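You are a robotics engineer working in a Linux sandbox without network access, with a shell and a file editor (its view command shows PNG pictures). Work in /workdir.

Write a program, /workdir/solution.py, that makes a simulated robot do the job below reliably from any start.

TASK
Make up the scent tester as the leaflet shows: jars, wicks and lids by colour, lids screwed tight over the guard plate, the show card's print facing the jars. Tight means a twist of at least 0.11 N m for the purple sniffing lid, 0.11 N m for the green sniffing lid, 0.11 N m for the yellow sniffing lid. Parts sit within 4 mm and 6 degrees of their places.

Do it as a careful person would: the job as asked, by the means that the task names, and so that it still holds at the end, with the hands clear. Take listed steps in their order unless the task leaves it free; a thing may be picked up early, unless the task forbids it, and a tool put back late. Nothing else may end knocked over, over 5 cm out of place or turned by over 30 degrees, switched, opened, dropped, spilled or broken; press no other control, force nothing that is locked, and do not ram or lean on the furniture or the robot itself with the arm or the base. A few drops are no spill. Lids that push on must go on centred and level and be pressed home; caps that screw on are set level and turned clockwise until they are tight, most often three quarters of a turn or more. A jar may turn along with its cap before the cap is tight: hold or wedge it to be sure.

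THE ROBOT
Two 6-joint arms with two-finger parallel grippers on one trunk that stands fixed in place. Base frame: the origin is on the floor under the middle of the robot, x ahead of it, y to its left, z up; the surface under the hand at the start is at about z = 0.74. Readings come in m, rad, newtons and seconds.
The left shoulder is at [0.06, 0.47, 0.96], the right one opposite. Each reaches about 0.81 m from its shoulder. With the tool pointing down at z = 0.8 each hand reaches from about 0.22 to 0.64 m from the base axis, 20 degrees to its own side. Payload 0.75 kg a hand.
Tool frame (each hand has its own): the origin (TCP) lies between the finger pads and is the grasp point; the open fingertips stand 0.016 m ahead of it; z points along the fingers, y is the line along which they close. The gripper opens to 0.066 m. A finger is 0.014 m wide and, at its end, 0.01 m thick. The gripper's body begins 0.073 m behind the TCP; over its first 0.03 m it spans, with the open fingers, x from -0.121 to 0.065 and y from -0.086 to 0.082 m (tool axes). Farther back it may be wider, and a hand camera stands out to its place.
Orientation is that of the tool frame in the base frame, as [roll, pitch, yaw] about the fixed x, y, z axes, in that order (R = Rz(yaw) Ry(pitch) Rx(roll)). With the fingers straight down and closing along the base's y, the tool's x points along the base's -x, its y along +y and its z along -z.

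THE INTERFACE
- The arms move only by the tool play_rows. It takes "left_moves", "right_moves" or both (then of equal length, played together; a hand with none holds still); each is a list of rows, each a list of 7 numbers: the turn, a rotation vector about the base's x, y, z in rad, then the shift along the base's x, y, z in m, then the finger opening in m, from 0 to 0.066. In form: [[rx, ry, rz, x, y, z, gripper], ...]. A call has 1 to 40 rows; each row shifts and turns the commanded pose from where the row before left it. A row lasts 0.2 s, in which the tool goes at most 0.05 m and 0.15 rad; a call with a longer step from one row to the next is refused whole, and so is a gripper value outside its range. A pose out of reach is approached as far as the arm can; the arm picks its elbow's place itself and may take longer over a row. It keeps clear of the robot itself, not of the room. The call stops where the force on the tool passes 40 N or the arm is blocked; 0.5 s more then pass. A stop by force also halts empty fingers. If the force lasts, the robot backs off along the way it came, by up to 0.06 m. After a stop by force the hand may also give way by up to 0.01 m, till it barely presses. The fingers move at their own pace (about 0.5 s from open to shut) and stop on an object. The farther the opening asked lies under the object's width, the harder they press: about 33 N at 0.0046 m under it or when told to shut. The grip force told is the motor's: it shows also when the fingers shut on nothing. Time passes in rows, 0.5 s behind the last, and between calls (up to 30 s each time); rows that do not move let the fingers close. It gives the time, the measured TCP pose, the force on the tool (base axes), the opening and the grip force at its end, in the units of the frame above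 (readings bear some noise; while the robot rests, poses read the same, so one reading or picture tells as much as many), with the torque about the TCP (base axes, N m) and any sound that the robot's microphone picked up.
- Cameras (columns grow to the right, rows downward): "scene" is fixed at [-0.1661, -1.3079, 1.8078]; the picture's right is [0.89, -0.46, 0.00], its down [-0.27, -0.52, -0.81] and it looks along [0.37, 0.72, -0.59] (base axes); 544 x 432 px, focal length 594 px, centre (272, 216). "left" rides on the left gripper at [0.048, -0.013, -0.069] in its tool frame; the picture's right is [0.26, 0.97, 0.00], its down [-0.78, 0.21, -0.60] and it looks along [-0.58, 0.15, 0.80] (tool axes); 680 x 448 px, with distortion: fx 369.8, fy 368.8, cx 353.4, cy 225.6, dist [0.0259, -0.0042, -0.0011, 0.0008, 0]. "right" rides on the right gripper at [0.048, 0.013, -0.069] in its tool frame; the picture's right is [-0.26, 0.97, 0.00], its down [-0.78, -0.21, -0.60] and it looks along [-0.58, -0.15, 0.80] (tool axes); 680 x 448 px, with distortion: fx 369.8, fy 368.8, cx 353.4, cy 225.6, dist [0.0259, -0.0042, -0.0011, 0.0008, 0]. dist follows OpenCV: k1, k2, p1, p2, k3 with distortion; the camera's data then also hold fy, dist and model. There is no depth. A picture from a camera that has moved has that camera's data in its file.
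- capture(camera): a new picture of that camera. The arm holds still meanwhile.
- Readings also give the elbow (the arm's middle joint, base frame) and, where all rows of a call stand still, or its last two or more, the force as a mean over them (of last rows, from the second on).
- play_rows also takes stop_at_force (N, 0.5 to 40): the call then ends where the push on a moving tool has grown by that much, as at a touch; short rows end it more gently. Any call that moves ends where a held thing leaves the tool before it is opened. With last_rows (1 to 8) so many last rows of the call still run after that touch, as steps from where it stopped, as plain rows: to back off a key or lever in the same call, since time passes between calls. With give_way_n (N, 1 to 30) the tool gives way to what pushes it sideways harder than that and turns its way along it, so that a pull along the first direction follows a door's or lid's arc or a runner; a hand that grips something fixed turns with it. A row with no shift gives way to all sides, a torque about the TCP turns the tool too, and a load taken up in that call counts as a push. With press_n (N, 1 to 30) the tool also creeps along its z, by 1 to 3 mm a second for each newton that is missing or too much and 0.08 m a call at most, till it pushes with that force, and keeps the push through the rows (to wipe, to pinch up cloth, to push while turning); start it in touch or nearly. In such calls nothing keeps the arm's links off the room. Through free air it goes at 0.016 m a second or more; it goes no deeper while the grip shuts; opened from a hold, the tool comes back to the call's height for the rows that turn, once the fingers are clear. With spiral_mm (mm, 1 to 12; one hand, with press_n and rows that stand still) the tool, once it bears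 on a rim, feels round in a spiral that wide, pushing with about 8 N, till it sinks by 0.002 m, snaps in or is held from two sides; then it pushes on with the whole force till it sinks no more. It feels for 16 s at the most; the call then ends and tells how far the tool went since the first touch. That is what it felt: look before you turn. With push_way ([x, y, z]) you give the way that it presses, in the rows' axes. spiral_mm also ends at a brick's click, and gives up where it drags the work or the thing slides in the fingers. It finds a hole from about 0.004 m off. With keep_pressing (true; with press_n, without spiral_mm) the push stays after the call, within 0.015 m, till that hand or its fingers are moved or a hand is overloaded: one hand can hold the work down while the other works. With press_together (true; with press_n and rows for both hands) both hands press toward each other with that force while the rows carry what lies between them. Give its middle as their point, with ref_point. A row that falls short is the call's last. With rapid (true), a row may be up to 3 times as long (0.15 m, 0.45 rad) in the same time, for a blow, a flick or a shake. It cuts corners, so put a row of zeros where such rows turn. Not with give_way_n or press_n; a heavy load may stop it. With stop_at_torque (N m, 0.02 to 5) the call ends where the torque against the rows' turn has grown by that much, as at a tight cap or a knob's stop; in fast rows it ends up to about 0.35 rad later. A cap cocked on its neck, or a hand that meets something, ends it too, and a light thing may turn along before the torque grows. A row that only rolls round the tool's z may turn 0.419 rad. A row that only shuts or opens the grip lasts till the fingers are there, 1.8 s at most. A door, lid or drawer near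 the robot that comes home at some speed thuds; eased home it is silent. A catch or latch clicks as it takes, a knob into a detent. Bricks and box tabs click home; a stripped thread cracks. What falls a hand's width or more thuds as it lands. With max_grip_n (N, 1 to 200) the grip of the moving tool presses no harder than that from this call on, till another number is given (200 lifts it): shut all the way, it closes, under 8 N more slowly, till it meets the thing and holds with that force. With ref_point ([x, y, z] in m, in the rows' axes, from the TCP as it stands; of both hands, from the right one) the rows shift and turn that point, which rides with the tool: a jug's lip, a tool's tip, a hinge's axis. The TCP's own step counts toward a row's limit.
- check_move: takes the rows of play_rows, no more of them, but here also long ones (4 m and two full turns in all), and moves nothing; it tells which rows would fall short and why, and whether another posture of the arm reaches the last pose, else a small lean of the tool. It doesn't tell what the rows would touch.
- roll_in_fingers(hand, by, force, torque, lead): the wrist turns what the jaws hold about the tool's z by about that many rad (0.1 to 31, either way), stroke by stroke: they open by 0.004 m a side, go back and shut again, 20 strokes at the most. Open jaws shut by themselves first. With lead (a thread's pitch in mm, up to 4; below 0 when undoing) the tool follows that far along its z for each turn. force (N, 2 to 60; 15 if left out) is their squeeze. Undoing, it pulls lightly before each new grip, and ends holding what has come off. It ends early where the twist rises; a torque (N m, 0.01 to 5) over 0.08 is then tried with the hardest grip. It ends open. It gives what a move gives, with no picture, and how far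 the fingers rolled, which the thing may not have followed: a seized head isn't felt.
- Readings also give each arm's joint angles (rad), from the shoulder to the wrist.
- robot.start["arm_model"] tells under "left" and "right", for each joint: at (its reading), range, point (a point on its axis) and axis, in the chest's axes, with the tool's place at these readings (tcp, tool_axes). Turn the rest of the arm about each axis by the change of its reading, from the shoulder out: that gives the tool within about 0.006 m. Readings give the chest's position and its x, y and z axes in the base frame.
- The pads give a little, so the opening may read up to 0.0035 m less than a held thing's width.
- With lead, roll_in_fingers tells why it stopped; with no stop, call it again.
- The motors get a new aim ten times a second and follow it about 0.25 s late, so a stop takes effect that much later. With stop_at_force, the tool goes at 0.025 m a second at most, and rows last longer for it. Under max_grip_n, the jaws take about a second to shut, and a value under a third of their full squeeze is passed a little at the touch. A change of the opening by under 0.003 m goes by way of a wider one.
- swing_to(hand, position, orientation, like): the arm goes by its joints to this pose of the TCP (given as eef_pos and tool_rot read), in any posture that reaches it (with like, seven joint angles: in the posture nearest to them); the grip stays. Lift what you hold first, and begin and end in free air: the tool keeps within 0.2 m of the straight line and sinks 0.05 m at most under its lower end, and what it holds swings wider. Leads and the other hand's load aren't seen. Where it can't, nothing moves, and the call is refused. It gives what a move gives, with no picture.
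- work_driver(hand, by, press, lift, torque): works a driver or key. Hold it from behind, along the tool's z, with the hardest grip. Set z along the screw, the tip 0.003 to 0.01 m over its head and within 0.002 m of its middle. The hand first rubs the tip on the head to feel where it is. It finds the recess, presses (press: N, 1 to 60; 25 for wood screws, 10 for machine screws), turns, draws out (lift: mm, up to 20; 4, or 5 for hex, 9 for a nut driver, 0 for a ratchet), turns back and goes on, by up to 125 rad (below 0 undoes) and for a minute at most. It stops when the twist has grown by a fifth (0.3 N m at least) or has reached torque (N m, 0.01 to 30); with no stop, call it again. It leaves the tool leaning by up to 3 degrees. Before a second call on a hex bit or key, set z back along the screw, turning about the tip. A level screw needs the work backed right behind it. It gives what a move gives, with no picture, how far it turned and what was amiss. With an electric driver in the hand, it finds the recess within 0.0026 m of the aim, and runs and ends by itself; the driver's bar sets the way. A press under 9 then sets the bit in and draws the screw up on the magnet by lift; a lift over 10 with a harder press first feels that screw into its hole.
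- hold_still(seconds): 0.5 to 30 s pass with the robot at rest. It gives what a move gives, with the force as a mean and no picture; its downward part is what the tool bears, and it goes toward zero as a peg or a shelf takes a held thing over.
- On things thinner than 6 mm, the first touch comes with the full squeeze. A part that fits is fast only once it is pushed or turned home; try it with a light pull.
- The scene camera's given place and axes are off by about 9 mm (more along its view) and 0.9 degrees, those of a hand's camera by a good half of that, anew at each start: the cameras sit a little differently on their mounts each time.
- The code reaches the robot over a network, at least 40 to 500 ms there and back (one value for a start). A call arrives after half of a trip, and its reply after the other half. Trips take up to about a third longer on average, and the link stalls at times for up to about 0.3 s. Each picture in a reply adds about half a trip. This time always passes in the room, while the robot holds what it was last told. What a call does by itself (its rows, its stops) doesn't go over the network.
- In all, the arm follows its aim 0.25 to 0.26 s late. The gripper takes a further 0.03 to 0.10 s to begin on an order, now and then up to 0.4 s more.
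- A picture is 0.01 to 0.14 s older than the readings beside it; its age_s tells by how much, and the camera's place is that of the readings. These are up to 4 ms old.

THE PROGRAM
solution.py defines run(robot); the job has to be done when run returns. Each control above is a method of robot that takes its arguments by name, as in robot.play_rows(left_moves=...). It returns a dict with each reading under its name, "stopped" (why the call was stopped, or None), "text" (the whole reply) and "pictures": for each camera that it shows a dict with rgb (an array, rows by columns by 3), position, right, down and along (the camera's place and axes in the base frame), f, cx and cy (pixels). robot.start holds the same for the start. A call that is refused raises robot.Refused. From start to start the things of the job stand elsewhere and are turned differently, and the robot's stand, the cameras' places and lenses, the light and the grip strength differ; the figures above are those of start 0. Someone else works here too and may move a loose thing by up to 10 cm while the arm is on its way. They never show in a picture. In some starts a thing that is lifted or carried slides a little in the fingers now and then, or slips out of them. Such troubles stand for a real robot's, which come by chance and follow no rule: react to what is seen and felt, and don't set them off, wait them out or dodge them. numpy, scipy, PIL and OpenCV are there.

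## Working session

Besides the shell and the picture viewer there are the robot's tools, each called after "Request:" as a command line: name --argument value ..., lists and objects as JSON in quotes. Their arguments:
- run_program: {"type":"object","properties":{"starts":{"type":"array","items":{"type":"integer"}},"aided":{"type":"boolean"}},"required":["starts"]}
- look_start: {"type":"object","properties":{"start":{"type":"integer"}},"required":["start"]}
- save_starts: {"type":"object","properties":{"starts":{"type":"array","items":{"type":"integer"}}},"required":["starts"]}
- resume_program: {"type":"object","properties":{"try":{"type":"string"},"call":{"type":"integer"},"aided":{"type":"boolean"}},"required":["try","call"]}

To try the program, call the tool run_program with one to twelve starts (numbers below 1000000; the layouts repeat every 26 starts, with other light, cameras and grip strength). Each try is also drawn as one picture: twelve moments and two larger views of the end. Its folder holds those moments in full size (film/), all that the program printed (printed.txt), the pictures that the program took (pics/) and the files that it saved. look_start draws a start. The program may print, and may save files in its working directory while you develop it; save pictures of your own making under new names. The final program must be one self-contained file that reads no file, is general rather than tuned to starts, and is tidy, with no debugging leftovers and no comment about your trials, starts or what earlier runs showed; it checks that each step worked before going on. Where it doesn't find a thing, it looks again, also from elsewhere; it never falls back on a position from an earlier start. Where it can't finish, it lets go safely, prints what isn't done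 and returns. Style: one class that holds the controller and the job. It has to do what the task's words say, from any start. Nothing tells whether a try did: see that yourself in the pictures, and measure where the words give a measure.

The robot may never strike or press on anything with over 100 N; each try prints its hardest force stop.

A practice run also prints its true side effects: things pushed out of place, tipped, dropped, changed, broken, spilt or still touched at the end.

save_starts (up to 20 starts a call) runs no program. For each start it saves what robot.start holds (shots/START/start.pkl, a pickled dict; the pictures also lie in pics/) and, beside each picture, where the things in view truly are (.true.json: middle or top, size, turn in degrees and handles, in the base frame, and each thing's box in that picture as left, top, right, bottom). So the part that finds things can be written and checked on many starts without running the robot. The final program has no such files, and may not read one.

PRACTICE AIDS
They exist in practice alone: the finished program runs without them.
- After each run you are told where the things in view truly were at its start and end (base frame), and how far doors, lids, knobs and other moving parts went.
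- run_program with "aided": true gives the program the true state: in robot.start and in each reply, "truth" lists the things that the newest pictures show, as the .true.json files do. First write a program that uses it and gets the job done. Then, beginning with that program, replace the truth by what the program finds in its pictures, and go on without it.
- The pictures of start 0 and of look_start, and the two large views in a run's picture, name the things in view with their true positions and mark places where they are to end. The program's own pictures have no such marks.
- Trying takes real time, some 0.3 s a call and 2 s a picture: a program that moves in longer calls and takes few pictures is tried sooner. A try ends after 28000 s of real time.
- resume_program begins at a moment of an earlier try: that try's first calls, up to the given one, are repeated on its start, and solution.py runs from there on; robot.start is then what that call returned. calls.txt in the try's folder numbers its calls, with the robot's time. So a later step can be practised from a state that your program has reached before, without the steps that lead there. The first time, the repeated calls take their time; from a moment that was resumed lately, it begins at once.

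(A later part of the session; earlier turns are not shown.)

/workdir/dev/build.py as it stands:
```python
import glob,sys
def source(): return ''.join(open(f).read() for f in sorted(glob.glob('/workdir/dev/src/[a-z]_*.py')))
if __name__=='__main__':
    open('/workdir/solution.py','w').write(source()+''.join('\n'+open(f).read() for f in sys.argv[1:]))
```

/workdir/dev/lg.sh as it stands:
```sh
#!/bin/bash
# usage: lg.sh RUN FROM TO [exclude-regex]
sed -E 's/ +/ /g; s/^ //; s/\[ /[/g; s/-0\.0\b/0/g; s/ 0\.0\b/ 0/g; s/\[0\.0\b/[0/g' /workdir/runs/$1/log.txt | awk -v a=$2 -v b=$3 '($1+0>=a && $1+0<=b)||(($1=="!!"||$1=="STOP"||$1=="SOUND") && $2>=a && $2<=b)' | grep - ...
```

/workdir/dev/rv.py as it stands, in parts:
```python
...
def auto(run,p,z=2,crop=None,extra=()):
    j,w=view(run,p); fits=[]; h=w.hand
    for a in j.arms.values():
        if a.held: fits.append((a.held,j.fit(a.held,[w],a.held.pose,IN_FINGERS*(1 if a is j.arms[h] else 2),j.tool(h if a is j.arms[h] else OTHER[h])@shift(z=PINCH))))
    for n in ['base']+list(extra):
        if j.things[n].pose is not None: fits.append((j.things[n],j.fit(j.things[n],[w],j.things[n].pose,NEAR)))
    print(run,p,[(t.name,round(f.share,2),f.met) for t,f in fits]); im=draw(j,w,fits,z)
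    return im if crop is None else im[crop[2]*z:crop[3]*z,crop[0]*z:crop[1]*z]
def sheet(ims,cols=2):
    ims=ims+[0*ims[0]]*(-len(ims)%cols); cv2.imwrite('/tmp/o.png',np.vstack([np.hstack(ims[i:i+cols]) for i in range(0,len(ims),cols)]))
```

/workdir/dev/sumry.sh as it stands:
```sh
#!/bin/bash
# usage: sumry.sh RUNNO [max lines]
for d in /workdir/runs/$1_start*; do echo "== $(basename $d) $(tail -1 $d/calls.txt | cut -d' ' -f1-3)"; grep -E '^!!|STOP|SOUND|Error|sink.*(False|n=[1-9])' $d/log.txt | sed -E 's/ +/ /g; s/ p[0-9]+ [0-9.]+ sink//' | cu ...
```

Request:
run_program --starts '[247,248,250,252,254,257,240,241,243,249,253,255]' --aided true

```text
start 247: the program ran to its end; ended at 1010 s after 534 calls; force stops 0; side effects: none; picture: runs/036_start247/film.png
truly, at the start (base frame, m): tester base middle [0.467, -0.014, 0.754], turned -88.0 degrees; purple scent jar middle [0.631, 0.146, 0.77], turned 120.0 degrees; purple scent wick middle [0.437, 0.153, 0.762], turned 35.0 degrees; green scent jar middle [0.337, 0.133, 0.77], turned 35.0 degrees; green scent wick middle [0.496, 0.266, 0.762], turned -87.0 degrees; yellow scent jar middle [0.535, 0.154, 0.77], turned -55.0 degrees; yellow scent wick middle [0.45, 0.233, 0.762], turned -43.0 degrees; guard plate middle [0.617, -0.017, 0.747], turned -82.0 degrees; teal show card middle [0.564, -0.302, 0.801], turned -99.0 degrees; purple sniffing lid middle [0.47, -0.242, 0.748], turned -44.0 degrees; green sniffing lid middle [0.468, -0.166, 0.748], turned 23.0 degrees; yellow sniffing lid middle [0.382, -0.224, 0.748], turned 41.0 degrees; card holder middle [0.565, -0.302, 0.752], turned -99.0 degrees
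truly, at the end (base frame, m): tester base middle [0.467, -0.014, 0.754], turned -88.0 degrees; purple scent jar middle [0.454, 0.051, 0.782], turned 92.0 degrees; green scent jar middle [0.457, -0.015, 0.782], turned 92.0 degrees; yellow scent jar middle [0.46, -0.08, 0.782], turned -89.0 degrees; guard plate middle [0.457, -0.013, 0.792], turned -88.0 degrees; teal show card middle [0.523, -0.012, 0.807], turned -88.0 degrees; purple sniffing lid middle [0.454, 0.051, 0.809], turned 49.0 degrees; green sniffing lid middle [0.457, -0.015, 0.809], turned 33.0 degrees; yellow sniffing lid middle [0.46, -0.08, 0.809], turned 61.0 degrees; small left-foot grey bear slipper middle [0.387, 0.461, 0.773], turned -88.0 degrees; small right-foot purple rabbit slipper middle [0.388, 0.558, 0.768], turned 85.0 degrees; deep shelf board middle [0.396, -0.638, 0.753], turned -90.0 degrees; purple size ticket middle [0.541, 0.455, 0.767], turned -90.0 degrees; grey size ticket middle [0.577, 0.455, 0.767], turned -90.0 degrees; card holder middle [0.564, -0.302, 0.752], turned -99.0 degrees; ticket holder middle [0.595, 0.455, 0.75], turned -90.0 degrees
The scent tester is made up.
534 calls 129 pics cpu 148

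start 248: the program ran to its end; ended at 1232 s after 634 calls; force stops 0; side effects: none; picture: runs/036_start248/film.png
truly, at the start (base frame, m): tester base middle [0.481, -0.157, 0.754], turned 86.0 degrees; purple scent jar middle [0.542, 0.008, 0.77], turned 94.0 degrees; purple scent wick middle [0.405, 0.083, 0.762], turned 64.0 degrees; green scent jar middle [0.407, 0.018, 0.77], turned 136.0 degrees; yellow scent jar middle [0.56, 0.09, 0.77], turned -76.0 degrees; yellow scent wick middle [0.531, 0.183, 0.762], turned 17.0 degrees; guard plate middle [0.63, -0.087, 0.747], turned -82.0 degrees; teal show card middle [0.64, -0.344, 0.801], turned -77.0 degrees; purple sniffing lid middle [0.411, -0.356, 0.748], turned 24.0 degrees; green sniffing lid middle [0.525, -0.342, 0.748], turned 32.0 degrees; yellow sniffing lid middle [0.361, -0.254, 0.748], turned -24.0 degrees; long carton tray middle [0.387, 0.7, 0.753], turned -90.0 degrees; small right-foot purple rabbit slipper middle [0.388, 0.458, 0.768], turned 85.0 degrees; card holder middle [0.641, -0.343, 0.752], turned -77.0 degrees; small left-foot grey bear slipper middle [0.387, 0.361, 0.773], turned -88.0 degrees
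truly, at the end (base frame, m): tester base middle [0.48, -0.157, 0.754], turned 86.0 degrees; purple scent jar middle [0.486, -0.224, 0.782], turned -4.0 degrees; guard plate middle [0.489, -0.157, 0.792], turned -94.0 degrees; teal show card middle [0.425, -0.154, 0.807], turned 86.0 degrees; purple sniffing lid middle [0.486, -0.224, 0.809], turned 53.0 degrees; green sniffing lid middle [0.49, -0.158, 0.809], turned 99.0 degrees; yellow sniffing lid middle [0.495, -0.092, 0.809], turned 39.0 degrees; small right-foot purple rabbit slipper middle [0.388, 0.458, 0.768], turned 85.0 degrees; small left-foot grey bear slipper middle [0.387, 0.361, 0.773], turned -88.0 degrees; purple size ticket middle [0.541, 0.355, 0.767], turned -90.0 degrees; long carton tray middle [0.387, 0.7, 0.753], turned -90.0 degrees; grey size ticket middle [0.577, 0.355, 0.767], turned -90.0 degrees; deep shelf board middle [0.396, -0.738, 0.753], turned -90.0 degrees
Hitch: the plate won't go into its place.
Hitch: the plate has swung in the fingers.
Hitch: the plate won't go into its place.
The scent tester is made up.
634 calls 137 pics cpu 173

start 250: the program ran to its end; ended at 1700 s after 836 calls; force stops 0; side effects: none; picture: runs/036_start250/film.png
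truly, at the start (base frame, m): tester base middle [0.451, -0.074, 0.754], turned 161.0 degrees; purple scent jar middle [0.564, 0.121, 0.77], turned 5.0 degrees; purple scent wick middle [0.412, 0.167, 0.762], turned -110.0 degrees; green scent jar middle [0.384, 0.076, 0.77], turned -167.0 degrees; green scent wick middle [0.663, 0.232, 0.762], turned -155.0 degrees; yellow scent jar middle [0.491, 0.133, 0.77], turned 127.0 degrees; yellow scent wick middle [0.417, 0.257, 0.762], turned -122.0 degrees; guard plate middle [0.61, -0.07, 0.747], turned -88.0 degrees; teal show card middle [0.576, -0.357, 0.801], turned -92.0 degrees; purple sniffing lid middle [0.457, -0.346, 0.748], turned 133.0 degrees; green sniffing lid middle [0.46, -0.234, 0.748], turned 92.0 degrees; yellow sniffing lid middle [0.393, -0.256, 0.748], turned -70.0 degrees; card holder middle [0.578, -0.357, 0.752], turned -92.0 degrees; small left-foot grey bear slipper middle [0.387, 0.411, 0.773], turned -88.0 degrees
truly, at the end (base frame, m): tester base middle [0.447, -0.078, 0.754], turned 170.0 degrees; purple scent jar middle [0.513, -0.079, 0.782], turned -10.0 degrees; green scent jar middle [0.448, -0.068, 0.782], turned 170.0 degrees; yellow scent jar middle [0.384, -0.057, 0.782], turned 169.0 degrees; guard plate middle [0.447, -0.068, 0.792], turned 169.0 degrees; teal show card middle [0.437, -0.138, 0.807], turned 170.0 degrees; purple sniffing lid middle [0.513, -0.079, 0.809], turned 132.0 degrees; green sniffing lid middle [0.448, -0.068, 0.809], turned 126.0 degrees; yellow sniffing lid middle [0.384, -0.057, 0.809], turned -32.0 degrees; deep shelf board middle [0.397, -0.688, 0.753], turned -90.0 degrees; card holder middle [0.575, -0.358, 0.752], turned -92.0 degrees
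Hitch: the right arm was stopped: stopped in row 2 (right hand): the held thing left the tool; the commanded pose is now the measured one.
Hitch: the card won't go into its place.
Hitch: the card won't go into its place.
Hitch: the card won't go into its place.
Hitch: the card won't go into its place.
Hitch: the card isn't where it was.
The scent tester is made up.
836 calls 217 pics cpu 343

start 252: the program ran to its end; ended at 1206 s after 603 calls; force stops 0; side effects: none; picture: runs/036_start252/film.png
truly, at the start (base frame, m): tester base middle [0.481, -0.079, 0.754], turned 100.0 degrees; purple scent jar middle [0.631, 0.156, 0.77], turned 178.0 degrees; purple scent wick middle [0.467, 0.122, 0.762], turned 71.0 degrees; green scent jar middle [0.346, 0.032, 0.77], turned -136.0 degrees; green scent wick middle [0.475, 0.204, 0.762], turned 144.0 degrees; yellow scent jar middle [0.562, 0.065, 0.77], turned 179.0 degrees; yellow scent wick middle [0.523, 0.121, 0.762], turned -166.0 degrees; guard plate middle [0.626, -0.099, 0.747], turned -84.0 degrees; teal show card middle [0.584, -0.332, 0.801], turned -75.0 degrees; purple sniffing lid middle [0.382, -0.382, 0.748], turned -105.0 degrees; green sniffing lid middle [0.489, -0.279, 0.748], turned -32.0 degrees; yellow sniffing lid middle [0.346, -0.278, 0.748], turned -98.0 degrees; card holder middle [0.585, -0.332, 0.752], turned -75.0 degrees
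truly, at the end (base frame, m): tester base middle [0.481, -0.079, 0.754], turned 100.0 degrees; yellow scent jar middle [0.48, -0.013, 0.782], turned 99.0 degrees; guard plate middle [0.491, -0.077, 0.792], turned -81.0 degrees; teal show card middle [0.424, -0.09, 0.807], turned 100.0 degrees; purple sniffing lid middle [0.502, -0.142, 0.809], turned -94.0 degrees; green sniffing lid middle [0.491, -0.077, 0.809], turned 68.0 degrees; yellow sniffing lid middle [0.48, -0.013, 0.809], turned 15.0 degrees; deep shelf board middle [0.396, -0.688, 0.753], turned -90.0 degrees; card holder middle [0.583, -0.332, 0.752], turned -75.0 degrees; ticket holder middle [0.595, 0.405, 0.75], turned -90.0 degrees; pink size ticket middle [0.613, 0.405, 0.767], turned -90.0 degrees
The scent tester is made up.
603 calls 129 pics cpu 130

start 254: the program ran to its end; ended at 1170 s after 584 calls; force stops 0; side effects: none; picture: runs/036_start254/film.png
truly, at the start (base frame, m): tester base middle [0.471, -0.078, 0.754], turned -93.0 degrees; purple scent jar middle [0.567, 0.152, 0.77], turned -77.0 degrees; purple scent wick middle [0.456, 0.196, 0.762], turned -168.0 degrees; green scent jar middle [0.478, 0.084, 0.77], turned 45.0 degrees; green scent wick middle [0.594, 0.043, 0.762], turned 175.0 degrees; yellow scent jar middle [0.56, 0.091, 0.77], turned 173.0 degrees; yellow scent wick middle [0.363, 0.041, 0.762], turned -21.0 degrees; guard plate middle [0.616, -0.085, 0.747], turned 104.0 degrees; teal show card middle [0.582, -0.401, 0.801], turned -112.0 degrees; purple sniffing lid middle [0.42, -0.261, 0.748], turned -180.0 degrees; green sniffing lid middle [0.549, -0.235, 0.748], turned 8.0 degrees; yellow sniffing lid middle [0.345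, -0.097, 0.748], turned -110.0 degrees; small left-foot grey bear slipper middle [0.387, 0.361, 0.773], turned -88.0 degrees; purple size ticket middle [0.541, 0.355, 0.767], turned -90.0 degrees; grey size ticket middle [0.577, 0.355, 0.767], turned -90.0 degrees; card holder middle [0.583, -0.401, 0.752], turned -112.0 degrees
truly, at the end (base frame, m): tester base middle [0.471, -0.079, 0.754], turned -93.0 degrees; purple scent jar middle [0.464, -0.012, 0.782], turned -93.0 degrees; green scent jar middle [0.461, -0.078, 0.782], turned -5.0 degrees; yellow scent jar middle [0.457, -0.144, 0.782], turned 85.0 degrees; guard plate middle [0.461, -0.077, 0.792], turned -93.0 degrees; teal show card middle [0.527, -0.082, 0.807], turned -93.0 degrees; purple sniffing lid middle [0.464, -0.012, 0.809], turned 139.0 degrees; green sniffing lid middle [0.461, -0.078, 0.809], turned 40.0 degrees; yellow sniffing lid middle [0.457, -0.144, 0.809], turned -109.0 degrees; small right-foot purple rabbit slipper middle [0.388, 0.458, 0.768], turned 85.0 degrees; small left-foot grey bear slipper middle [0.387, 0.361, 0.773], turned -88.0 degrees; long carton tray middle [0.387, 0.7, 0.753], turned -90.0 degrees; card holder middle [0.581, -0.401, 0.752], turned -112.0 degrees; deep shelf board middle [0.396, -0.738, 0.753], turned -90.0 degrees; ticket holder middle [0.595, 0.355, 0.75], turned -90.0 degrees
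The scent tester is made up.
584 calls 127 pics cpu 131

start 257: the program ran to its end; ended at 1030 s after 527 calls; force stops 0; side effects: none; picture: runs/036_start257/film.png
truly, at the start (base frame, m): tester base middle [0.437, -0.039, 0.754], turned -94.0 degrees; purple scent jar middle [0.611, 0.263, 0.77], turned -41.0 degrees; purple scent wick middle [0.434, 0.26, 0.762], turned -18.0 degrees; green scent jar middle [0.452, 0.152, 0.77], turned -103.0 degrees; green scent wick middle [0.67, 0.174, 0.762], turned -168.0 degrees; yellow scent jar middle [0.597, 0.09, 0.77], turned -74.0 degrees; yellow scent wick middle [0.521, 0.124, 0.762], turned 14.0 degrees; guard plate middle [0.651, -0.054, 0.747], turned 70.0 degrees; teal show card middle [0.577, -0.262, 0.801], turned -85.0 degrees; purple sniffing lid middle [0.481, -0.313, 0.748], turned 154.0 degrees; green sniffing lid middle [0.466, -0.191, 0.748], turned 66.0 degrees; yellow sniffing lid middle [0.39, -0.256, 0.748], turned 144.0 degrees; card holder middle [0.578, -0.261, 0.752], turned -85.0 degrees; small left-foot grey bear slipper middle [0.387, 0.461, 0.773], turned -88.0 degrees
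truly, at the end (base frame, m): tester base middle [0.437, -0.039, 0.754], turned -94.0 degrees; purple scent jar middle [0.432, 0.028, 0.782], turned -4.0 degrees; green scent jar middle [0.427, -0.038, 0.782], turned 175.0 degrees; yellow scent jar middle [0.423, -0.104, 0.782], turned -95.0 degrees; guard plate middle [0.427, -0.036, 0.792], turned 86.0 degrees; teal show card middle [0.494, -0.042, 0.807], turned -94.0 degrees; purple sniffing lid middle [0.432, 0.028, 0.809], turned -103.0 degrees; green sniffing lid middle [0.427, -0.038, 0.809], turned 85.0 degrees; yellow sniffing lid middle [0.423, -0.104, 0.809], turned 174.0 degrees; deep shelf board middle [0.396, -0.638, 0.753], turned -90.0 degrees; shallow shelf board middle [0.531, -0.638, 0.753], turned -90.0 degrees
The scent tester is made up.
527 calls 118 pics cpu 122

start 240: the program ran to its end; ended at 1305 s after 577 calls; force stops 0; side effects: none; picture: runs/036_start240/film.png
truly, at the start (base frame, m): tester base middle [0.471, -0.078, 0.754], turned -92.0 degrees; purple scent jar middle [0.627, 0.215, 0.77], turned 154.0 degrees; purple scent wick middle [0.491, 0.192, 0.762], turned -39.0 degrees; green scent jar middle [0.405, 0.068, 0.77], turned 178.0 degrees; green scent wick middle [0.541, 0.241, 0.762], turned 153.0 degrees; yellow scent jar middle [0.433, 0.142, 0.77], turned 7.0 degrees; yellow scent wick middle [0.543, 0.159, 0.762], turned 0.0 degrees; guard plate middle [0.604, -0.007, 0.747], turned -88.0 degrees; teal show card middle [0.575, -0.357, 0.801], turned -94.0 degrees; purple sniffing lid middle [0.437, -0.314, 0.748], turned 159.0 degrees; green sniffing lid middle [0.587, -0.221, 0.748], turned 105.0 degrees; yellow sniffing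 lid middle [0.393, -0.22, 0.748], turned -168.0 degrees; small left-foot grey bear slipper middle [0.387, 0.411, 0.773], turned -88.0 degrees; purple size ticket middle [0.541, 0.405, 0.767], turned -90.0 degrees
truly, at the end (base frame, m): tester base middle [0.471, -0.078, 0.754], turned -92.0 degrees; purple scent jar middle [0.463, -0.011, 0.782], turned 88.0 degrees; green scent jar middle [0.461, -0.077, 0.782], turned 177.0 degrees; yellow scent jar middle [0.459, -0.143, 0.782], turned -3.0 degrees; guard plate middle [0.461, -0.076, 0.792], turned -92.0 degrees; teal show card middle [0.531, -0.08, 0.807], turned -92.0 degrees; purple sniffing lid middle [0.463, -0.011, 0.809], turned -82.0 degrees; green sniffing lid middle [0.461, -0.077, 0.809], turned -151.0 degrees; yellow sniffing lid middle [0.459, -0.143, 0.809], turned -142.0 degrees; deep shelf board middle [0.396, -0.688, 0.753], turned -90.0 degrees; card holder middle [0.574, -0.357, 0.752], turned -94.0 degrees; ticket holder middle [0.595, 0.405, 0.75], turned -90.0 degrees
The scent tester is made up.
577 calls 131 pics cpu 151

start 241: the program ran to its end; ended at 1021 s after 561 calls; force stops 0; side effects: none; picture: runs/036_start241/film.png
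truly, at the start (base frame, m): tester base middle [0.438, -0.029, 0.754], turned 136.0 degrees; purple scent jar middle [0.641, 0.184, 0.77], turned 30.0 degrees; purple scent wick middle [0.651, 0.266, 0.762], turned 134.0 degrees; green scent jar middle [0.396, 0.13, 0.77], turned 175.0 degrees; green scent wick middle [0.51, 0.161, 0.762], turned 42.0 degrees; yellow scent jar middle [0.429, 0.205, 0.77], turned 98.0 degrees; yellow scent wick middle [0.45, 0.265, 0.762], turned 0.0 degrees; guard plate middle [0.598, 0.017, 0.747], turned -92.0 degrees; teal show card middle [0.617, -0.267, 0.801], turned -98.0 degrees; purple sniffing lid middle [0.437, -0.316, 0.748], turned 14.0 degrees; green sniffing lid middle [0.49, -0.218, 0.748], turned 134.0 degrees; yellow sniffing lid middle [0.403, -0.219, 0.748], turned 120.0 degrees; card holder middle [0.619, -0.268, 0.752], turned -98.0 degrees; small left-foot grey bear slipper middle [0.387, 0.461, 0.773], turned -88.0 degrees
truly, at the end (base frame, m): tester base middle [0.438, -0.029, 0.754], turned 136.0 degrees; purple scent jar middle [0.492, -0.068, 0.782], turned 46.0 degrees; green scent jar middle [0.445, -0.022, 0.782], turned 135.0 degrees; yellow scent jar middle [0.398, 0.024, 0.782], turned 44.0 degrees; guard plate middle [0.444, -0.022, 0.792], turned -45.0 degrees; teal show card middle [0.399, -0.068, 0.807], turned 136.0 degrees; purple sniffing lid middle [0.492, -0.068, 0.809], turned 73.0 degrees; green sniffing lid middle [0.445, -0.022, 0.809], turned 163.0 degrees; yellow sniffing lid middle [0.398, 0.024, 0.809], turned 157.0 degrees; small left-foot grey bear slipper middle [0.387, 0.461, 0.773], turned -88.0 degrees; small right-foot purple rabbit slipper middle [0.388, 0.558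, 0.768], turned 85.0 degrees; deep shelf board middle [0.396, -0.638, 0.753], turned -90.0 degrees; purple size ticket middle [0.541, 0.455, 0.767], turned -90.0 degrees; grey size ticket middle [0.577, 0.455, 0.767], turned -90.0 degrees; ticket holder middle [0.595, 0.455, 0.75], turned -90.0 degrees; pink size ticket middle [0.613, 0.455, 0.767], turned -90.0 degrees
The scent tester is made up.
561 calls 124 pics cpu 121

start 243: the program ran to its end; ended at 1118 s after 567 calls; force stops 0; side effects: none; picture: runs/036_start243/film.png
truly, at the start (base frame, m): tester base middle [0.463, -0.106, 0.754], turned -87.0 degrees; purple scent jar middle [0.657, 0.143, 0.77], turned 114.0 degrees; purple scent wick middle [0.447, 0.181, 0.762], turned -66.0 degrees; green scent jar middle [0.391, 0.062, 0.77], turned -133.0 degrees; green scent wick middle [0.538, 0.133, 0.762], turned 49.0 degrees; yellow scent jar middle [0.478, 0.072, 0.77], turned -104.0 degrees; yellow scent wick middle [0.333, 0.186, 0.762], turned 117.0 degrees; guard plate middle [0.626, -0.019, 0.747], turned 100.0 degrees; teal show card middle [0.626, -0.229, 0.801], turned -77.0 degrees; purple sniffing lid middle [0.428, -0.255, 0.748], turned 22.0 degrees; green sniffing lid middle [0.509, -0.323, 0.748], turned -39.0 degrees; yellow sniffing lid middle [0.352, -0.172, 0.748], turned -100.0 degrees; card holder middle [0.627, -0.229, 0.752], turned -77.0 degrees
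truly, at the end (base frame, m): tester base middle [0.463, -0.105, 0.754], turned -87.0 degrees; purple scent jar middle [0.449, -0.04, 0.782], turned -178.0 degrees; green scent jar middle [0.453, -0.106, 0.782], turned -178.0 degrees; guard plate middle [0.452, -0.106, 0.792], turned 93.0 degrees; teal show card middle [0.523, -0.101, 0.807], turned -87.0 degrees; purple sniffing lid middle [0.449, -0.04, 0.809], turned 53.0 degrees; green sniffing lid middle [0.453, -0.106, 0.809], turned 18.0 degrees; yellow sniffing lid middle [0.457, -0.172, 0.809], turned -101.0 degrees; deep shelf board middle [0.396, -0.688, 0.753], turned -90.0 degrees; grey size ticket middle [0.577, 0.405, 0.767], turned -90.0 degrees; ticket holder middle [0.595, 0.405, 0.75], turned -90.0 degrees
The scent tester is made up.
567 calls 127 pics cpu 150

start 249: the program ran to its end; ended at 1157 s after 505 calls; force stops 0; side effects: none; picture: runs/036_start249/film.png
truly, at the start (base frame, m): tester base middle [0.389, 0.073, 0.754], turned -91.0 degrees; purple scent jar middle [0.614, 0.212, 0.77], turned -110.0 degrees; purple scent wick middle [0.632, 0.295, 0.762], turned 73.0 degrees; green scent jar middle [0.421, 0.279, 0.77], turned -178.0 degrees; green scent wick middle [0.723, 0.284, 0.762], turned 109.0 degrees; yellow scent jar middle [0.507, 0.206, 0.77], turned -130.0 degrees; yellow scent wick middle [0.477, 0.325, 0.762], turned -105.0 degrees; guard plate middle [0.604, 0.071, 0.747], turned 108.0 degrees; teal show card middle [0.577, -0.214, 0.801], turned -92.0 degrees; purple sniffing lid middle [0.483, -0.206, 0.748], turned 108.0 degrees; green sniffing lid middle [0.511, -0.045, 0.748], turned 82.0 degrees; yellow sniffing lid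 middle [0.391, -0.178, 0.748], turned -103.0 degrees; small left-foot grey bear slipper middle [0.387, 0.511, 0.773], turned -88.0 degrees; card holder middle [0.578, -0.214, 0.752], turned -92.0 degrees; grey size ticket middle [0.577, 0.505, 0.767], turned -90.0 degrees; small right-foot purple rabbit slipper middle [0.388, 0.608, 0.768], turned 85.0 degrees
truly, at the end (base frame, m): tester base middle [0.389, 0.073, 0.754], turned -91.0 degrees; purple scent jar middle [0.381, 0.139, 0.782], turned 179.0 degrees; green scent jar middle [0.379, 0.073, 0.782], turned 87.0 degrees; yellow scent jar middle [0.378, 0.007, 0.782], turned 177.0 degrees; guard plate middle [0.379, 0.073, 0.792], turned 89.0 degrees; teal show card middle [0.448, 0.072, 0.807], turned -91.0 degrees; purple sniffing lid middle [0.381, 0.139, 0.809], turned 98.0 degrees; green sniffing lid middle [0.379, 0.073, 0.809], turned 118.0 degrees; yellow sniffing lid middle [0.378, 0.007, 0.809], turned -94.0 degrees; deep shelf board middle [0.396, -0.588, 0.753], turned -90.0 degrees; shallow shelf board middle [0.531, -0.588, 0.753], turned -90.0 degrees
The scent tester is made up.
505 calls 113 pics cpu 102

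start 253: the program ran to its end; ended at 1071 s after 562 calls; force stops 0; side effects: none; picture: runs/036_start253/film.png
truly, at the start (base frame, m): tester base middle [0.403, -0.055, 0.754], turned 85.0 degrees; purple scent jar middle [0.527, -0.086, 0.77], turned 107.0 degrees; purple scent wick middle [0.482, 0.132, 0.762], turned 71.0 degrees; green scent jar middle [0.35, 0.166, 0.77], turned -114.0 degrees; green scent wick middle [0.694, 0.2, 0.762], turned 42.0 degrees; yellow scent jar middle [0.544, 0.135, 0.77], turned -115.0 degrees; yellow scent wick middle [0.423, 0.127, 0.762], turned -140.0 degrees; guard plate middle [0.608, -0.054, 0.747], turned -92.0 degrees; teal show card middle [0.599, -0.295, 0.801], turned -90.0 degrees; purple sniffing lid middle [0.509, -0.336, 0.748], turned -150.0 degrees; green sniffing lid middle [0.527, -0.237, 0.748], turned -1.0 degrees; yellow sniffing lid middle [0.428, -0.261, 0.748], turned -17.0 degrees; small left-foot grey bear slipper middle [0.387, 0.411, 0.773], turned -88.0 degrees; purple size ticket middle [0.541, 0.405, 0.767], turned -90.0 degrees; card holder middle [0.6, -0.295, 0.752], turned -90.0 degrees; grey size ticket middle [0.577, 0.405, 0.767], turned -90.0 degrees
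truly, at the end (base frame, m): tester base middle [0.402, -0.055, 0.754], turned 85.0 degrees; purple scent jar middle [0.406, -0.121, 0.782], turned 85.0 degrees; guard plate middle [0.413, -0.055, 0.792], turned 85.0 degrees; teal show card middle [0.342, -0.049, 0.807], turned 85.0 degrees; purple sniffing lid middle [0.406, -0.121, 0.809], turned 132.0 degrees; green sniffing lid middle [0.412, -0.056, 0.809], turned 51.0 degrees; yellow sniffing lid middle [0.418, 0.01, 0.809], turned 29.0 degrees; small left-foot grey bear slipper middle [0.387, 0.411, 0.773], turned -88.0 degrees; small right-foot purple rabbit slipper middle [0.388, 0.508, 0.768], turned 85.0 degrees; purple size ticket middle [0.541, 0.405, 0.767], turned -90.0 degrees; deep shelf board middle [0.396, -0.688, 0.753], turned -90.0 degrees; grey size ticket middle [0.577, 0.405, 0.767], turned -90.0 degrees; ticket holder middle [0.595, 0.405, 0.75], turned -90.0 degrees; pink size ticket middle [0.613, 0.405, 0.767], turned -90.0 degrees
Hitch: the purple jar isn't where it was.
The scent tester is made up.
562 calls 129 pics cpu 129

start 255: the program ran to its end; ended at 1136 s after 599 calls; force stops 0; side effects: none; picture: runs/036_start255/film.png
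truly, at the start (base frame, m): tester base middle [0.479, 0.005, 0.754], turned -94.0 degrees; purple scent jar middle [0.592, 0.164, 0.77], turned -160.0 degrees; purple scent wick middle [0.508, 0.186, 0.762], turned 90.0 degrees; green scent jar middle [0.352, 0.063, 0.77], turned 149.0 degrees; green scent wick middle [0.65, 0.185, 0.762], turned 18.0 degrees; yellow scent jar middle [0.45, 0.184, 0.77], turned -121.0 degrees; yellow scent wick middle [0.45, 0.262, 0.762], turned 37.0 degrees; guard plate middle [0.614, -0.04, 0.747], turned -86.0 degrees; teal show card middle [0.591, -0.279, 0.801], turned -91.0 degrees; purple sniffing lid middle [0.456, -0.303, 0.748], turned 177.0 degrees; green sniffing lid middle [0.53, -0.14, 0.748], turned 94.0 degrees; yellow sniffing lid middle [0.444, -0.149, 0.748], turned -148.0 degrees; small left-foot grey bear slipper middle [0.387, 0.461, 0.773], turned -88.0 degrees; grey size ticket middle [0.577, 0.455, 0.767], turned -90.0 degrees; pink size ticket middle [0.613, 0.455, 0.767], turned -90.0 degrees; card holder middle [0.592, -0.279, 0.752], turned -91.0 degrees
truly, at the end (base frame, m): tester base middle [0.479, 0.005, 0.754], turned -94.0 degrees; green scent jar middle [0.469, 0.006, 0.782], turned 86.0 degrees; yellow scent jar middle [0.464, -0.06, 0.782], turned 85.0 degrees; guard plate middle [0.469, 0.007, 0.792], turned -94.0 degrees; teal show card middle [0.536, 0.001, 0.807], turned -94.0 degrees; purple sniffing lid middle [0.474, 0.072, 0.809], turned -55.0 degrees; green sniffing lid middle [0.469, 0.006, 0.809], turned 127.0 degrees; yellow sniffing lid middle [0.464, -0.06, 0.809], turned -136.0 degrees; small left-foot grey bear slipper middle [0.387, 0.461, 0.773], turned -88.0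 degrees; small right-foot purple rabbit slipper middle [0.387, 0.558, 0.768], turned 85.0 degrees; deep shelf board middle [0.396, -0.638, 0.753], turned -90.0 degrees; purple size ticket middle [0.541, 0.455, 0.767], turned -90.0 degrees; grey size ticket middle [0.577, 0.455, 0.767], turned -90.0 degrees; ticket holder middle [0.595, 0.455, 0.75], turned -90.0 degrees; pink size ticket middle [0.613, 0.455, 0.767], turned -90.0 degrees; shallow shelf board middle [0.531, -0.638, 0.753], turned -90.0 degrees
Hitch: the plate isn't where it was.
The scent tester is made up.
599 calls 131 pics cpu 126
```

```bash
cd /workdir/dev; ./sumry.sh 036 30 | grep -E '^==|!!|STOP|SOUND|False|Error'; grep -n 'plan ====' /workdir/runs/036_start250/log.txt | sed -E 's/ +/ /g' | tail -22
```

```text
== 036_start240 577 1305.0 s
== 036_start241 561 1020.6 s
== 036_start243 567 1117.5 s
 558 card to -18 False n=3 (2.2 -1.3 -12.5) (2.2 -1.4 -13.0) (1.5 -1.4 -12.9) (1.6 -1.5 -12.9)
== 036_start247 534 1010.1 s
== 036_start248 634 1232.5 s
 280 plate to -10 False n=3 (0.2 1.3 -3.7) (2.7 1.9 -4.0) (1.4 -1.9 -4.7) (-0.5 0.3 -4.9)
!! 281 p80 advance the plate won't go into its place [base 1.00/26][plate 0.76/202]
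!! 284 p81 advance the plate has swung in the fingers [base 1.00/28][plate 0.40/202]
 320 plate to -6 False n=3 (1.8 1.0 -0.9) (0.5 1.0 -1.0) (-0.0 0.6 -1.1) (0.2 0.5 -1.2)
!! 321 p88 advance the plate won't go into its place [base 1.00/26][plate 0.72/203]
== 036_start249 505 1157.3 s
== 036_start250 836 1700.2 s
 STOP 378 stopped in row 2 (right hand): the held thing left the tool; the commanded pose is now the measured one
!! 379 p93 play the right arm was stopped: stopped in row 2 (right hand): the held thing left the tool; the commanded pose is now the measured one [ba
!! 611 p139 advance the card won't go into its place [base 0.86/164][card 0.68/141]
 643 card to -18 False n=3 (2.2 0.3 -13.8) (2.6 0.5 -14.0) (2.1 -0.0 -13.9) (1.3 -0.4 -13.9)
 652 card to -18 False n=3 (1.6 0.7 -13.6) (1.9 -0.7 -13.6) (1.5 -0.3 -13.7) (1.2 -0.3 -13.6)
 658 card to -18 False n=3 (0.3 0.8 -13.7) (2.0 0.2 -13.3) (2.3 0.0 -13.4) (2.2 -0.3 -13.3)
 664 card to -18 False n=3 (1.2 0.6 -13.8) (1.8 -0.7 -13.8) (1.7 -0.7 -13.8) (1.8 -0.5 -13.8)
!! 665 p157 advance the card won't go into its place [base 0.98/46][card 0.65/124]
 695 card to -18 False n=3 (2.2 -1.7 -12.7) (2.2 -1.5 -12.8) (2.0 -1.7 -12.8) (2.3 -0.9 -12.8)
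 704 card to -18 False n=3 (3.4 1.4 -13.3) (3.2 0.5 -12.8) (2.9 0.3 -12.7) (2.4 0.0 -12.8)
 710 card to -18 False n=3 (2.4 1.9 -12.7) (2.7 1.2 -13.0) (2.8 0.7 -13.1) (2.8 0.4 -13.2)
 716 card to -18 False n=3 (2.1 1.7 -13.5) (2.5 1.0 -13.5) (2.6 0.9 -13.7) (2.5 0.5 -13.9)
!! 717 p175 advance the card won't go into its place [base 0.26/133][card 0.71/130]
 769 card to -18 False n=3 (-4.8 2.7 -12.1) (-3.6 3.5 -12.2) (-1.0 4.4 -12.3) (1.0 1.1 -12.7)
!! 773 p195 advance the card won't go into its place [base 0.26/82][card 0.80/152]
!! 797 p204 sight the card isn't where it was [base 0.48/33][base 0.52/33]
== 036_start252 603 1206.1 s
== 036_start253 562 1070.9 s
!! 56 p25 sight the purple jar isn't where it was [purple jar 0.07/127][purple jar 0.02/126]
== 036_start254 584 1169.9 s
== 036_start255 599 1135.8 s
!! 220 p66 sight the plate isn't where it was [plate 0.05/243][plate 0.04/249]
== 036_start257 527 1029.4 s
213: 178 p55 357.3 plan ======== purple wick right cost 1.3 direct held
232: 193 p58 382.0 plan ======== green wick left cost 2.7 direct tilt 30 w 19 sq True
245: 203 p61 398.3 plan ======== green wick left cost 1.9 direct held
264: 216 p64 417.9 plan ======== yellow wick left cost 1.8 direct tilt 15 w 19 sq True
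276: 225 p67 429.9 plan ======== yellow wick left cost 1.3 direct held
295: 237 p70 448.4 plan ======== plate right cost 7.4 table tilt 7 w 8 sq False
308: 251 p73 477.8 plan ======== plate right cost 4.0 table held
317: 260 p75 510.7 plan ======== plate right cost 0.8 direct tilt 0 w 49 sq True
329: 270 p78 523.2 plan ======== plate right cost 0.5 direct held
348: 282 p81 546.9 plan ======== purple lid right cost 1.2 direct tilt 7 w 39 sq True
360: 290 p84 558.1 plan ======== purple lid right cost 0.9 direct held
467: 407 p96 772.1 plan ======== green lid right cost 0.8 direct tilt 7 w 39 sq True
479: 415 p99 782.9 plan ======== green lid right cost 0.6 direct held
545: 486 p107 930.8 plan ======== yellow lid right cost 0.8 direct tilt 0 w 39 sq True
557: 494 p110 943.4 plan ======== yellow lid right cost 0.6 direct held
625: 566 p118 1085.1 plan ======== card right cost 0.6 direct tilt 0 w 3 sq True
637: 574 p121 1098.5 plan ======== card right cost 0.3 direct held
685: 616 p139 1192.5 plan ======== card right cost 1.3 direct held
734: 670 p157 1332.0 plan ======== card right cost 4.3 direct held
783: 722 p175 1467.8 plan ======== card right cost 9.3 direct held
835: 778 p195 1590.5 plan ======== card right cost 16.4 direct held
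857: 802 p204 1639.1 plan ======== card right cost 25.3 direct held
```

View /workdir/runs/036_start250/film.png

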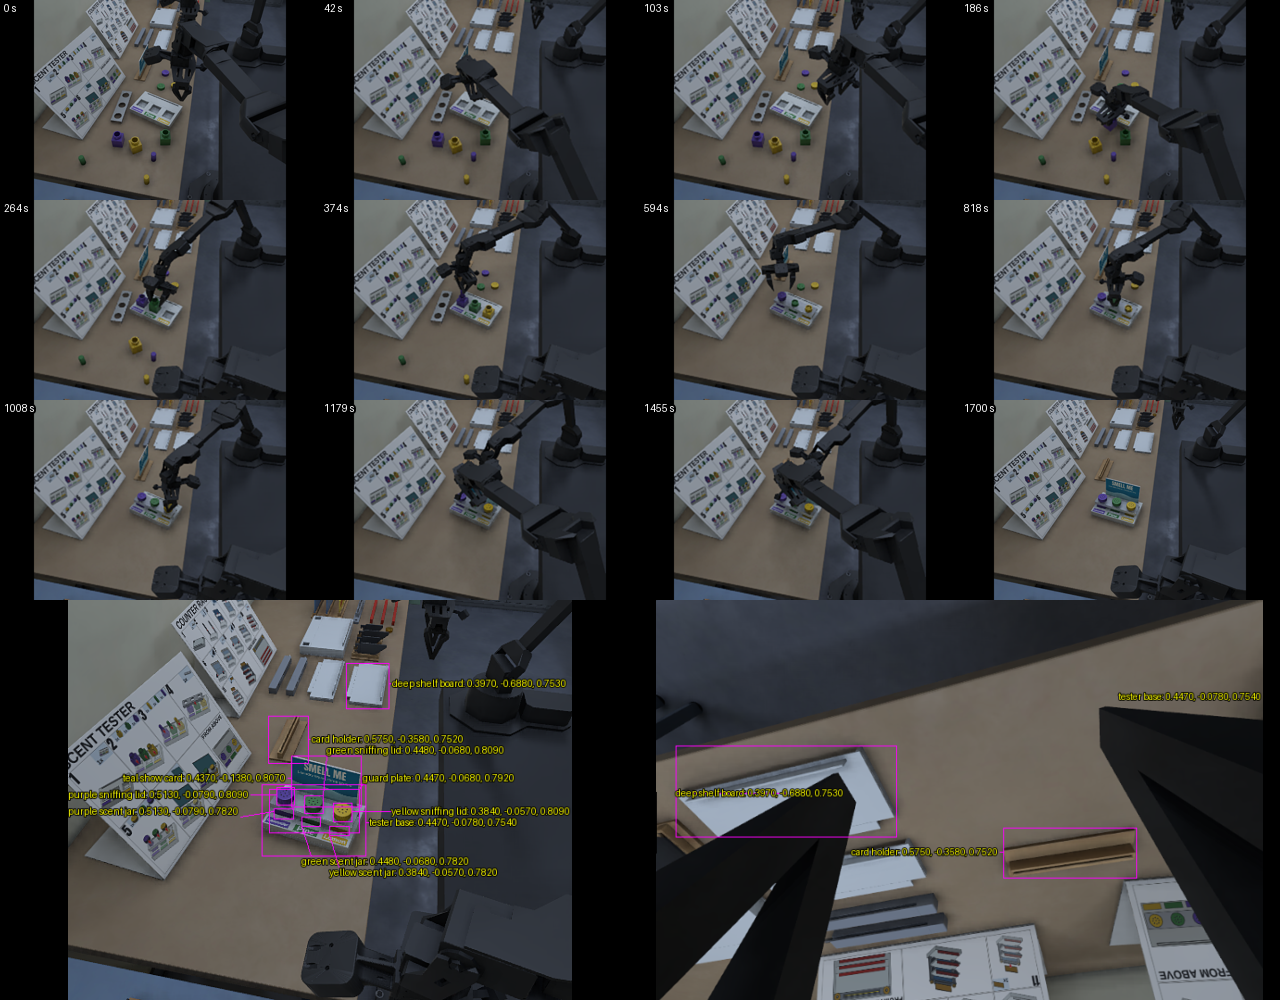

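```bash
cd /workdir/dev; ./lg.sh 036_start250 362 407 'travel|slide|settle' | cut -c1-120; echo; ./lg.sh 036_start250 574 665 'fingers|travel|slide|settle'
```

```text
362 p92 wrist_torque 0.05 turned 11.9 g 15 p [0.80 0.50 11.10]
363 p92 wrist_torque 0.06 turned 12.2 g 16 p [1.00 -0.20 11.10]
365 p92 fingers 56.0 -> 56.3 0.1N
367 p93 sight base share 0.96 met 23 n5 r[0 0 0.1] t[-0.8 -2.6 0.4]
367 p93 sight purple lid share 0.82 met 49 n6 r[-0.8 0.1 0] t[1.0 1.8 -1.6] seat r[-0.5 -0.6 0] t[-0.7 -1.5 0.4]
369 p93 fingers 0 -> 38.4 13.2N
370 p93 wrist_torque 0.02 turned 12.5 g 13 p [0.60 -0.40 9.20]
371 p93 wrist_torque 0.18 turned 12.8 g 12 p [1.30 -0.50 9.40]
372 p93 wrist_torque 0.16 turned 13.1 g 12 p [0.60 -0.20 9.60]
373 p93 wrist_torque 0.30 turned 13.4 g 16 p [1.30 -0.40 10.00]
374 p93 wrist_torque 0.12 turned 13.7 g 14 p [3.90 0.90 9.10]
375 p93 wrist_torque 0.28 turned 14.0 g 15 p [5.00 -0.50 9.10]
376 p93 wrist_torque 0.25 turned 14.3 g 15 p [9.20 -2.80 10.20]
377 p93 wrist_torque -0.08 turned 14.6 g 7 p [15.80 -7.20 11.00]
STOP 378 in row 2 (right hand): the held thing left the tool; the commanded pose is now the measured one
379 p93 anchor right True [-1.84 0.59 1.08 -4.78 -4.84 -0.25]
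!! 379 play the right arm was stopped: stopped in row 2 (right hand): the held thing left the tool; the commanded pose i
381 p93 fingers 16.0 -> 16.1 0.0N
383 p93 fingers 66.0 -> 66.0 0.1N
383 p93 recover ok
383 p93 plan_stroke ======== purple lid right n 27 tilt 15
385 p94 sight base share 0.93 met 88 n1 r[0 0 -0.2] t[0.9 2.8 -0.4]
385 p94 sight purple lid share 0.86 met 48 n2 r[1.5 0.1 0] t[0.4 -1.3 -0.6] seat r[-1.8 -1.2 0] t[-1.5 -0.4 -0.3]
388 p94 fingers 0 -> 37.9 15.9N
389 p94 wrist_torque 0.30 turned 14.9 g 17 p [-0.50 -1.00 10.30]
390 p94 wrist_torque 0.05 turned 15.2 g 15 p [-1.10 0.20 10.70]
391 p94 wrist_torque 0.20 turned 15.5 g 17 p [-1.20 -0.60 10.70]
392 p94 wrist_torque 0.27 turned 15.8 g 16 p [-0.80 0.10 11.00]
393 p94 wrist_torque 0.21 turned 16.1 g 16 p [-0.40 0.70 11.10]
394 p94 wrist_torque 0.33 turned 16.4 g 16 p [-0.30 0.60 10.50]
396 p94 fingers 56.0 -> 55.6 0.1N
398 p95 sight base share 0.92 met 23 n1 r[0 0 0.1] t[1.2 -0.7 -0.1]
398 p95 sight purple lid share 0.82 met 42 n2 r[-0.9 -0.2 0] t[-1.2 -0.6 0.5] seat r[-1.0 -0.8 0] t[-0.6 0.6 0.2]
400 p95 fingers 0 -> 37.6 18.9N
401 p95 wrist_torque 0.12 turned 16.7 g 18 p [-0.90 0.70 9.70]
402 p95 wrist_torque 0.35 turned 16.8 g 17 p [-0.30 -0.10 9.90]
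404 p95 fingers 56.0 -> 56.3 0.0N
406 p95 fingers 66.0 -> 66.1 0.2N
407 p96 sight base share 0.89 met 86 n1 r[0 0 0] t[-0.2 0.3 -0.1]
407 p96 sight purple lid share 1.00 met 59 n2 r[-0.6 -0.6 0] t[-0.1 0.3 0.4] seat r[-0.6 0 0] t[-0.3 0.3 0.6]
407 p96 advance CK purple lid done True cpu 137
407 p96 plan ======== green lid right cost 0.8 direct tilt 7 w 39 sq True

574 p121 measure_held card share 0.89 met 32 n1 r[0.6 3.4 0] t[-0.2 0.9 -2.3]
574 p121 advance CK card done False cpu 148
574 p121 plan ======== card right cost 0.3 direct held
577 p122 sight base share 1.00 met 62 n1 r[0 0.1 -0.1] t[-0.2 -0.1 0]
578 p123 measure_held card share 0.81 met 30 n24 r[-0.3 -2.3 -0.2] t[-2.1 -0.3 1.5]
581 p124 sight base share 1.00 met 68 n1 r[0 -0.1 0] t[0.3 0.1 0.2]
582 p125 measure_held card share 0.77 met 27 n15 r[1.4 -0.1 0] t[0.5 3.8 -1.4]
585 p126 sight base share 0.98 met 63 n1 r[0 0 0.1] t[-0.3 -0.1 -0.1]
585 p126 sight card share 0.77 met 27 n2 r[-0.4 0.2 0.1] t[-0.3 -0.8 0]
588 p127 sight base share 0.98 met 55 n1 r[0 0 -0.1] t[0 0 0.1]
588 p127 sight card share 0.77 met 27 n2 r[-0.3 0.1 0] t[-0.2 -0.5 0]
589 p127 sink card to -3 True n=0 (0.7 0.1 -3.5)
590 p128 sight base share 0.91 met 40 n1 r[0 0 0.1] t[0.2 0 0.1]
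591 p129 measure_held card share 0.29 met 4 n33 r[0.8 0.5 1.6] t[-1.1 -1.3 -0.1]
592 p129 sink card to -8 True n=0 (0.3 -1.7 -8.3)
593 p130 sight base share 0.95 met 20 n1 r[0 0 -0.2] t[-2.4 0.4 0]
594 p131 measure_held card share 0.42 met 5 n33 r[0.8 0.2 0.8] t[1.9 0 -1.0]
597 p131 sink card to -18 True n=2 (2.7 -2.7 -13.8) (3.2 -2.7 -13.9) (2.9 -2.2 -14.2)
598 p132 sight base share 0.80 met 16 n1 r[0 0 0.1] t[-0.1 -0.2 0.1]
599 p133 measure_held card share 0.33 met 4 n28 r[0.9 1.8 0.2] t[0.5 -0.5 0]
600 p133 sink card to -18 True n=0 (1.1 -3.8 -14.2)
601 p134 sight base share 0.33 met 2 n5 r[0 0 0] t[-3.5 1.6 -0.1]
602 p135 measure_held card share 0.42 met 5 n33 r[0.6 1.6 0.9] t[3.8 -0.3 -0.2]
603 p135 sink card to -18 True n=0 (1.0 -4.6 -14.8)
604 p136 sight base share 0.00 met 0 n5 r[0 0 0] t[0 0 0]
605 p137 measure_held card share 0.27 met 3 n33 r[0.8 1.5 1.3] t[0 0 -0.4]
606 p137 sink card to -18 True n=0 (0.9 -5.4 -14.3)
607 p138 sight base share 0.00 met 0 n5 r[0 0 0] t[0 0 0]
608 p139 measure_held card share 0.33 met 4 n33 r[0.4 1.4 0.7] t[0.1 -0.2 -0.1]
610 p139 sink card to -18 True n=1 (2.0 -5.0 -14.0) (3.8 -4.1 -14.1)
610 p139 lower card False -0.6
!! 611 advance the card won't go into its place [base 0.86/164][card 0.68/141]
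616 p139 recover ok
616 p139 plan ======== card right cost 1.3 direct held
620 p140 sight base share 0.96 met 52 n1 r[0 0 0.6] t[4.0 -2.8 0.2]
621 p141 measure_held card share 0.78 met 28 n33 r[-4.4 0.9 -4.7] t[-3.7 2.9 1.7]
624 p142 sight base share 0.96 met 54 n1 r[0 0.1 0.1] t[0.5 0.6 -0.3]
625 p143 measure_held card share 0.81 met 29 n5 r[-0.3 -0.9 0] t[-0.2 0.2 -0.7]
626 p144 sight base share 1.00 met 52 n1 r[0 0 0] t[-0.3 -0.3 0]
626 p144 sight card share 0.81 met 29 n2 r[-0.1 0 -0.1] t[-0.1 -0.2 0]
629 p145 sight base share 0.90 met 43 n1 r[0 0 -0.1] t[0.1 -0.4 0]
629 p145 sight card share 0.78 met 28 n2 r[0.1 0 0.1] t[0.1 0.3 0]
634 p145 sink card to -3 True n=0 (1.1 0.7 -4.1)
635 p146 sight base share 0.89 met 34 n1 r[0 0 0] t[0.2 0.2 0]
636 p147 measure_held card share 0.17 met 2 n33 r[0.4 0.3 1.1] t[0.7 -0.8 -0.2]
637 p147 sink card to -8 True n=0 (0.3 0.2 -7.5)
638 p148 sight base share 0.89 met 17 n1 r[0 0 0] t[0 0 0.1]
639 p149 measure_held card share 0.17 met 2 n33 r[0 0 0.5] t[-0.2 -0.1 0]
643 p149 sink card to -18 False n=3 (2.2 0.3 -13.8) (2.6 0.5 -14.0) (2.1 0 -13.9) (1.3 -0.4 -13.9)
644 p150 sight base share 0.00 met 0 n5 r[0 0 0] t[0 0 0]
645 p151 measure_held card share 0.25 met 3 n33 r[0.2 0.9 0.7] t[0.5 -0.5 0]
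646 p151 sink card to -18 True n=0 (0.6 0.4 -14.2)
647 p152 sight base share 0.07 met 3 n5 r[0 0 0] t[0 0 0]
648 p153 measure_held card share 0.75 met 9 n33 r[0.2 0.7 -0.5] t[0 0.6 -0.4]
652 p153 sink card to -18 False n=3 (1.6 0.7 -13.6) (1.9 -0.7 -13.6) (1.5 -0.3 -13.7) (1.2 -0.3 -13.6)
653 p154 sight base share 0.00 met 0 n5 r[0 0 0] t[0 0 0]
654 p155 measure_held card share 0.45 met 5 n33 r[0.1 1.0 0] t[0.3 0 0]
658 p155 sink card to -18 False n=3 (0.3 0.8 -13.7) (2.0 0.2 -13.3) (2.3 0 -13.4) (2.2 -0.3 -13.3)
659 p156 sight base share 0.00 met 0 n5 r[0 0 0] t[0 0 0]
660 p157 measure_held card share 0.60 met 6 n33 r[0.2 1.1 -0.1] t[0.5 -0.1 0.4]
664 p157 sink card to -18 False n=3 (1.2 0.6 -13.8) (1.8 -0.7 -13.8) (1.7 -0.7 -13.8) (1.8 -0.5 -13.8)
664 p157 lower card False 2.3
!! 665 advance the card won't go into its place [base 0.98/46][card 0.65/124]
```

```bash
cd /workdir/dev; ./lg.sh 036_start250 773 840 'fingers|travel|slide|settle' | cut -c1-120; cat > t_x.py <<'E'
from rv import *
r='036_start250'
sheet([auto(r,p,1) for p in (148,149,150,151)],2)
E
python3 t_x.py
```

```text
!! 773 advance the card won't go into its place [base 0.26/82][card 0.80/152]
778 p195 recover ok
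778 p195 plan ======== card right cost 16.4 direct held
782 p196 sight base share 0.20 met 8 n5 r[0 0 0] t[0 0 0]
783 p197 measure_held card share 0.33 met 4 n33 r[-6.7 0.7 0] t[1.5 4.3 -0.4]
785 p198 sight base share 0.22 met 7 n5 r[0 0 0] t[0 0 0]
786 p199 measure_held card share 0.45 met 5 n33 r[-1.1 -0.3 -1.4] t[-0.5 1.9 -1.2]
789 p200 sight base share 0.25 met 8 n5 r[0 0 0] t[0 0 0]
790 p201 measure_held card share 0.81 met 34 n18 r[-0.9 -0.4 -0.9] t[0.3 -1.9 0.6]
792 p202 sight base share 0.21 met 16 n5 r[0 0.1 6.9] t[-9.6 -4.5 -0.4]
793 p203 measure_held card share 0.30 met 3 n33 r[2.4 0 -0.3] t[-3.2 2.0 -3.7]
797 p204 sight base share 0.92 met 35 n5 r[0 -0.1 0.3] t[0.2 6.5 0.8]
!! 797 sight the card isn't where it was [base 0.48/33][base 0.52/33]
802 p204 recover ok
802 p204 plan ======== card right cost 25.3 direct held
806 p205 sight base share 0.97 met 35 n1 r[0 0 -0.2] t[0 0.4 -0.3]
807 p206 measure_held card share 0.81 met 34 n20 r[-2.4 0.3 0.4] t[3.0 -1.6 3.4]
809 p207 sight base share 1.00 met 40 n1 r[0 0 0] t[0.6 0.1 0]
810 p208 measure_held card share 0.90 met 35 n10 r[0 0.1 0.1] t[-0.8 0.1 -0.2]
811 p209 sight base share 0.98 met 40 n1 r[0 0 0] t[-0.6 -0.7 -0.1]
811 p209 sight card share 0.90 met 35 n2 r[0 0 0] t[0 0 0]
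815 p210 sight base share 1.00 met 30 n1 r[0 0 0] t[-0.1 0.4 0.1]
815 p210 sight card share 0.90 met 35 n2 r[0 0 0] t[0 0 0]
821 p210 sink card to -3 True n=0 (1.3 0.7 -2.5)
822 p211 sight base share 0.93 met 14 n1 r[0 0 0.1] t[0.3 -0.1 0]
823 p212 measure_held card share 0.88 met 35 n33 r[0.3 0.1 0] t[-0.4 -0.1 -0.3]
824 p212 sink card to -8 True n=0 (0.9 0.6 -6.6)
825 p213 sight base share 0.93 met 13 n1 r[0 0 -0.2] t[0.3 0 0]
826 p214 measure_held card share 0.39 met 7 n33 r[-1.1 -1.4 -2.0] t[4.5 -3.6 -0.5]
827 p214 sink card to -18 True n=0 (-0.8 -0.4 -14.3)
828 p215 sight base share 0.92 met 11 n1 r[0 0 0] t[0 0 0]
829 p216 measure_held card share 0.33 met 5 n12 r[0.4 -0.1 -1.1] t[-0.3 -0.8 1.2]
829 p216 lower card True 2.8
834 p217 sight base share 0.94 met 161 n1 r[0 -0.1 0] t[-0.8 0.5 -0.4]
834 p217 advance CK card done True cpu 343
036_start250 148 [('card', np.float64(0.57), 8), ('base', np.float64(0.89), 17)]
036_start250 149 [('card', np.float64(0.76), 87), ('base', np.float64(1.0), 44)]
036_start250 150 [('card', np.float64(0.38), 5), ('base', np.float64(0.0), 0)]
036_start250 151 [('card', np.float64(0.77), 89), ('base', np.float64(0.98), 45)]
```

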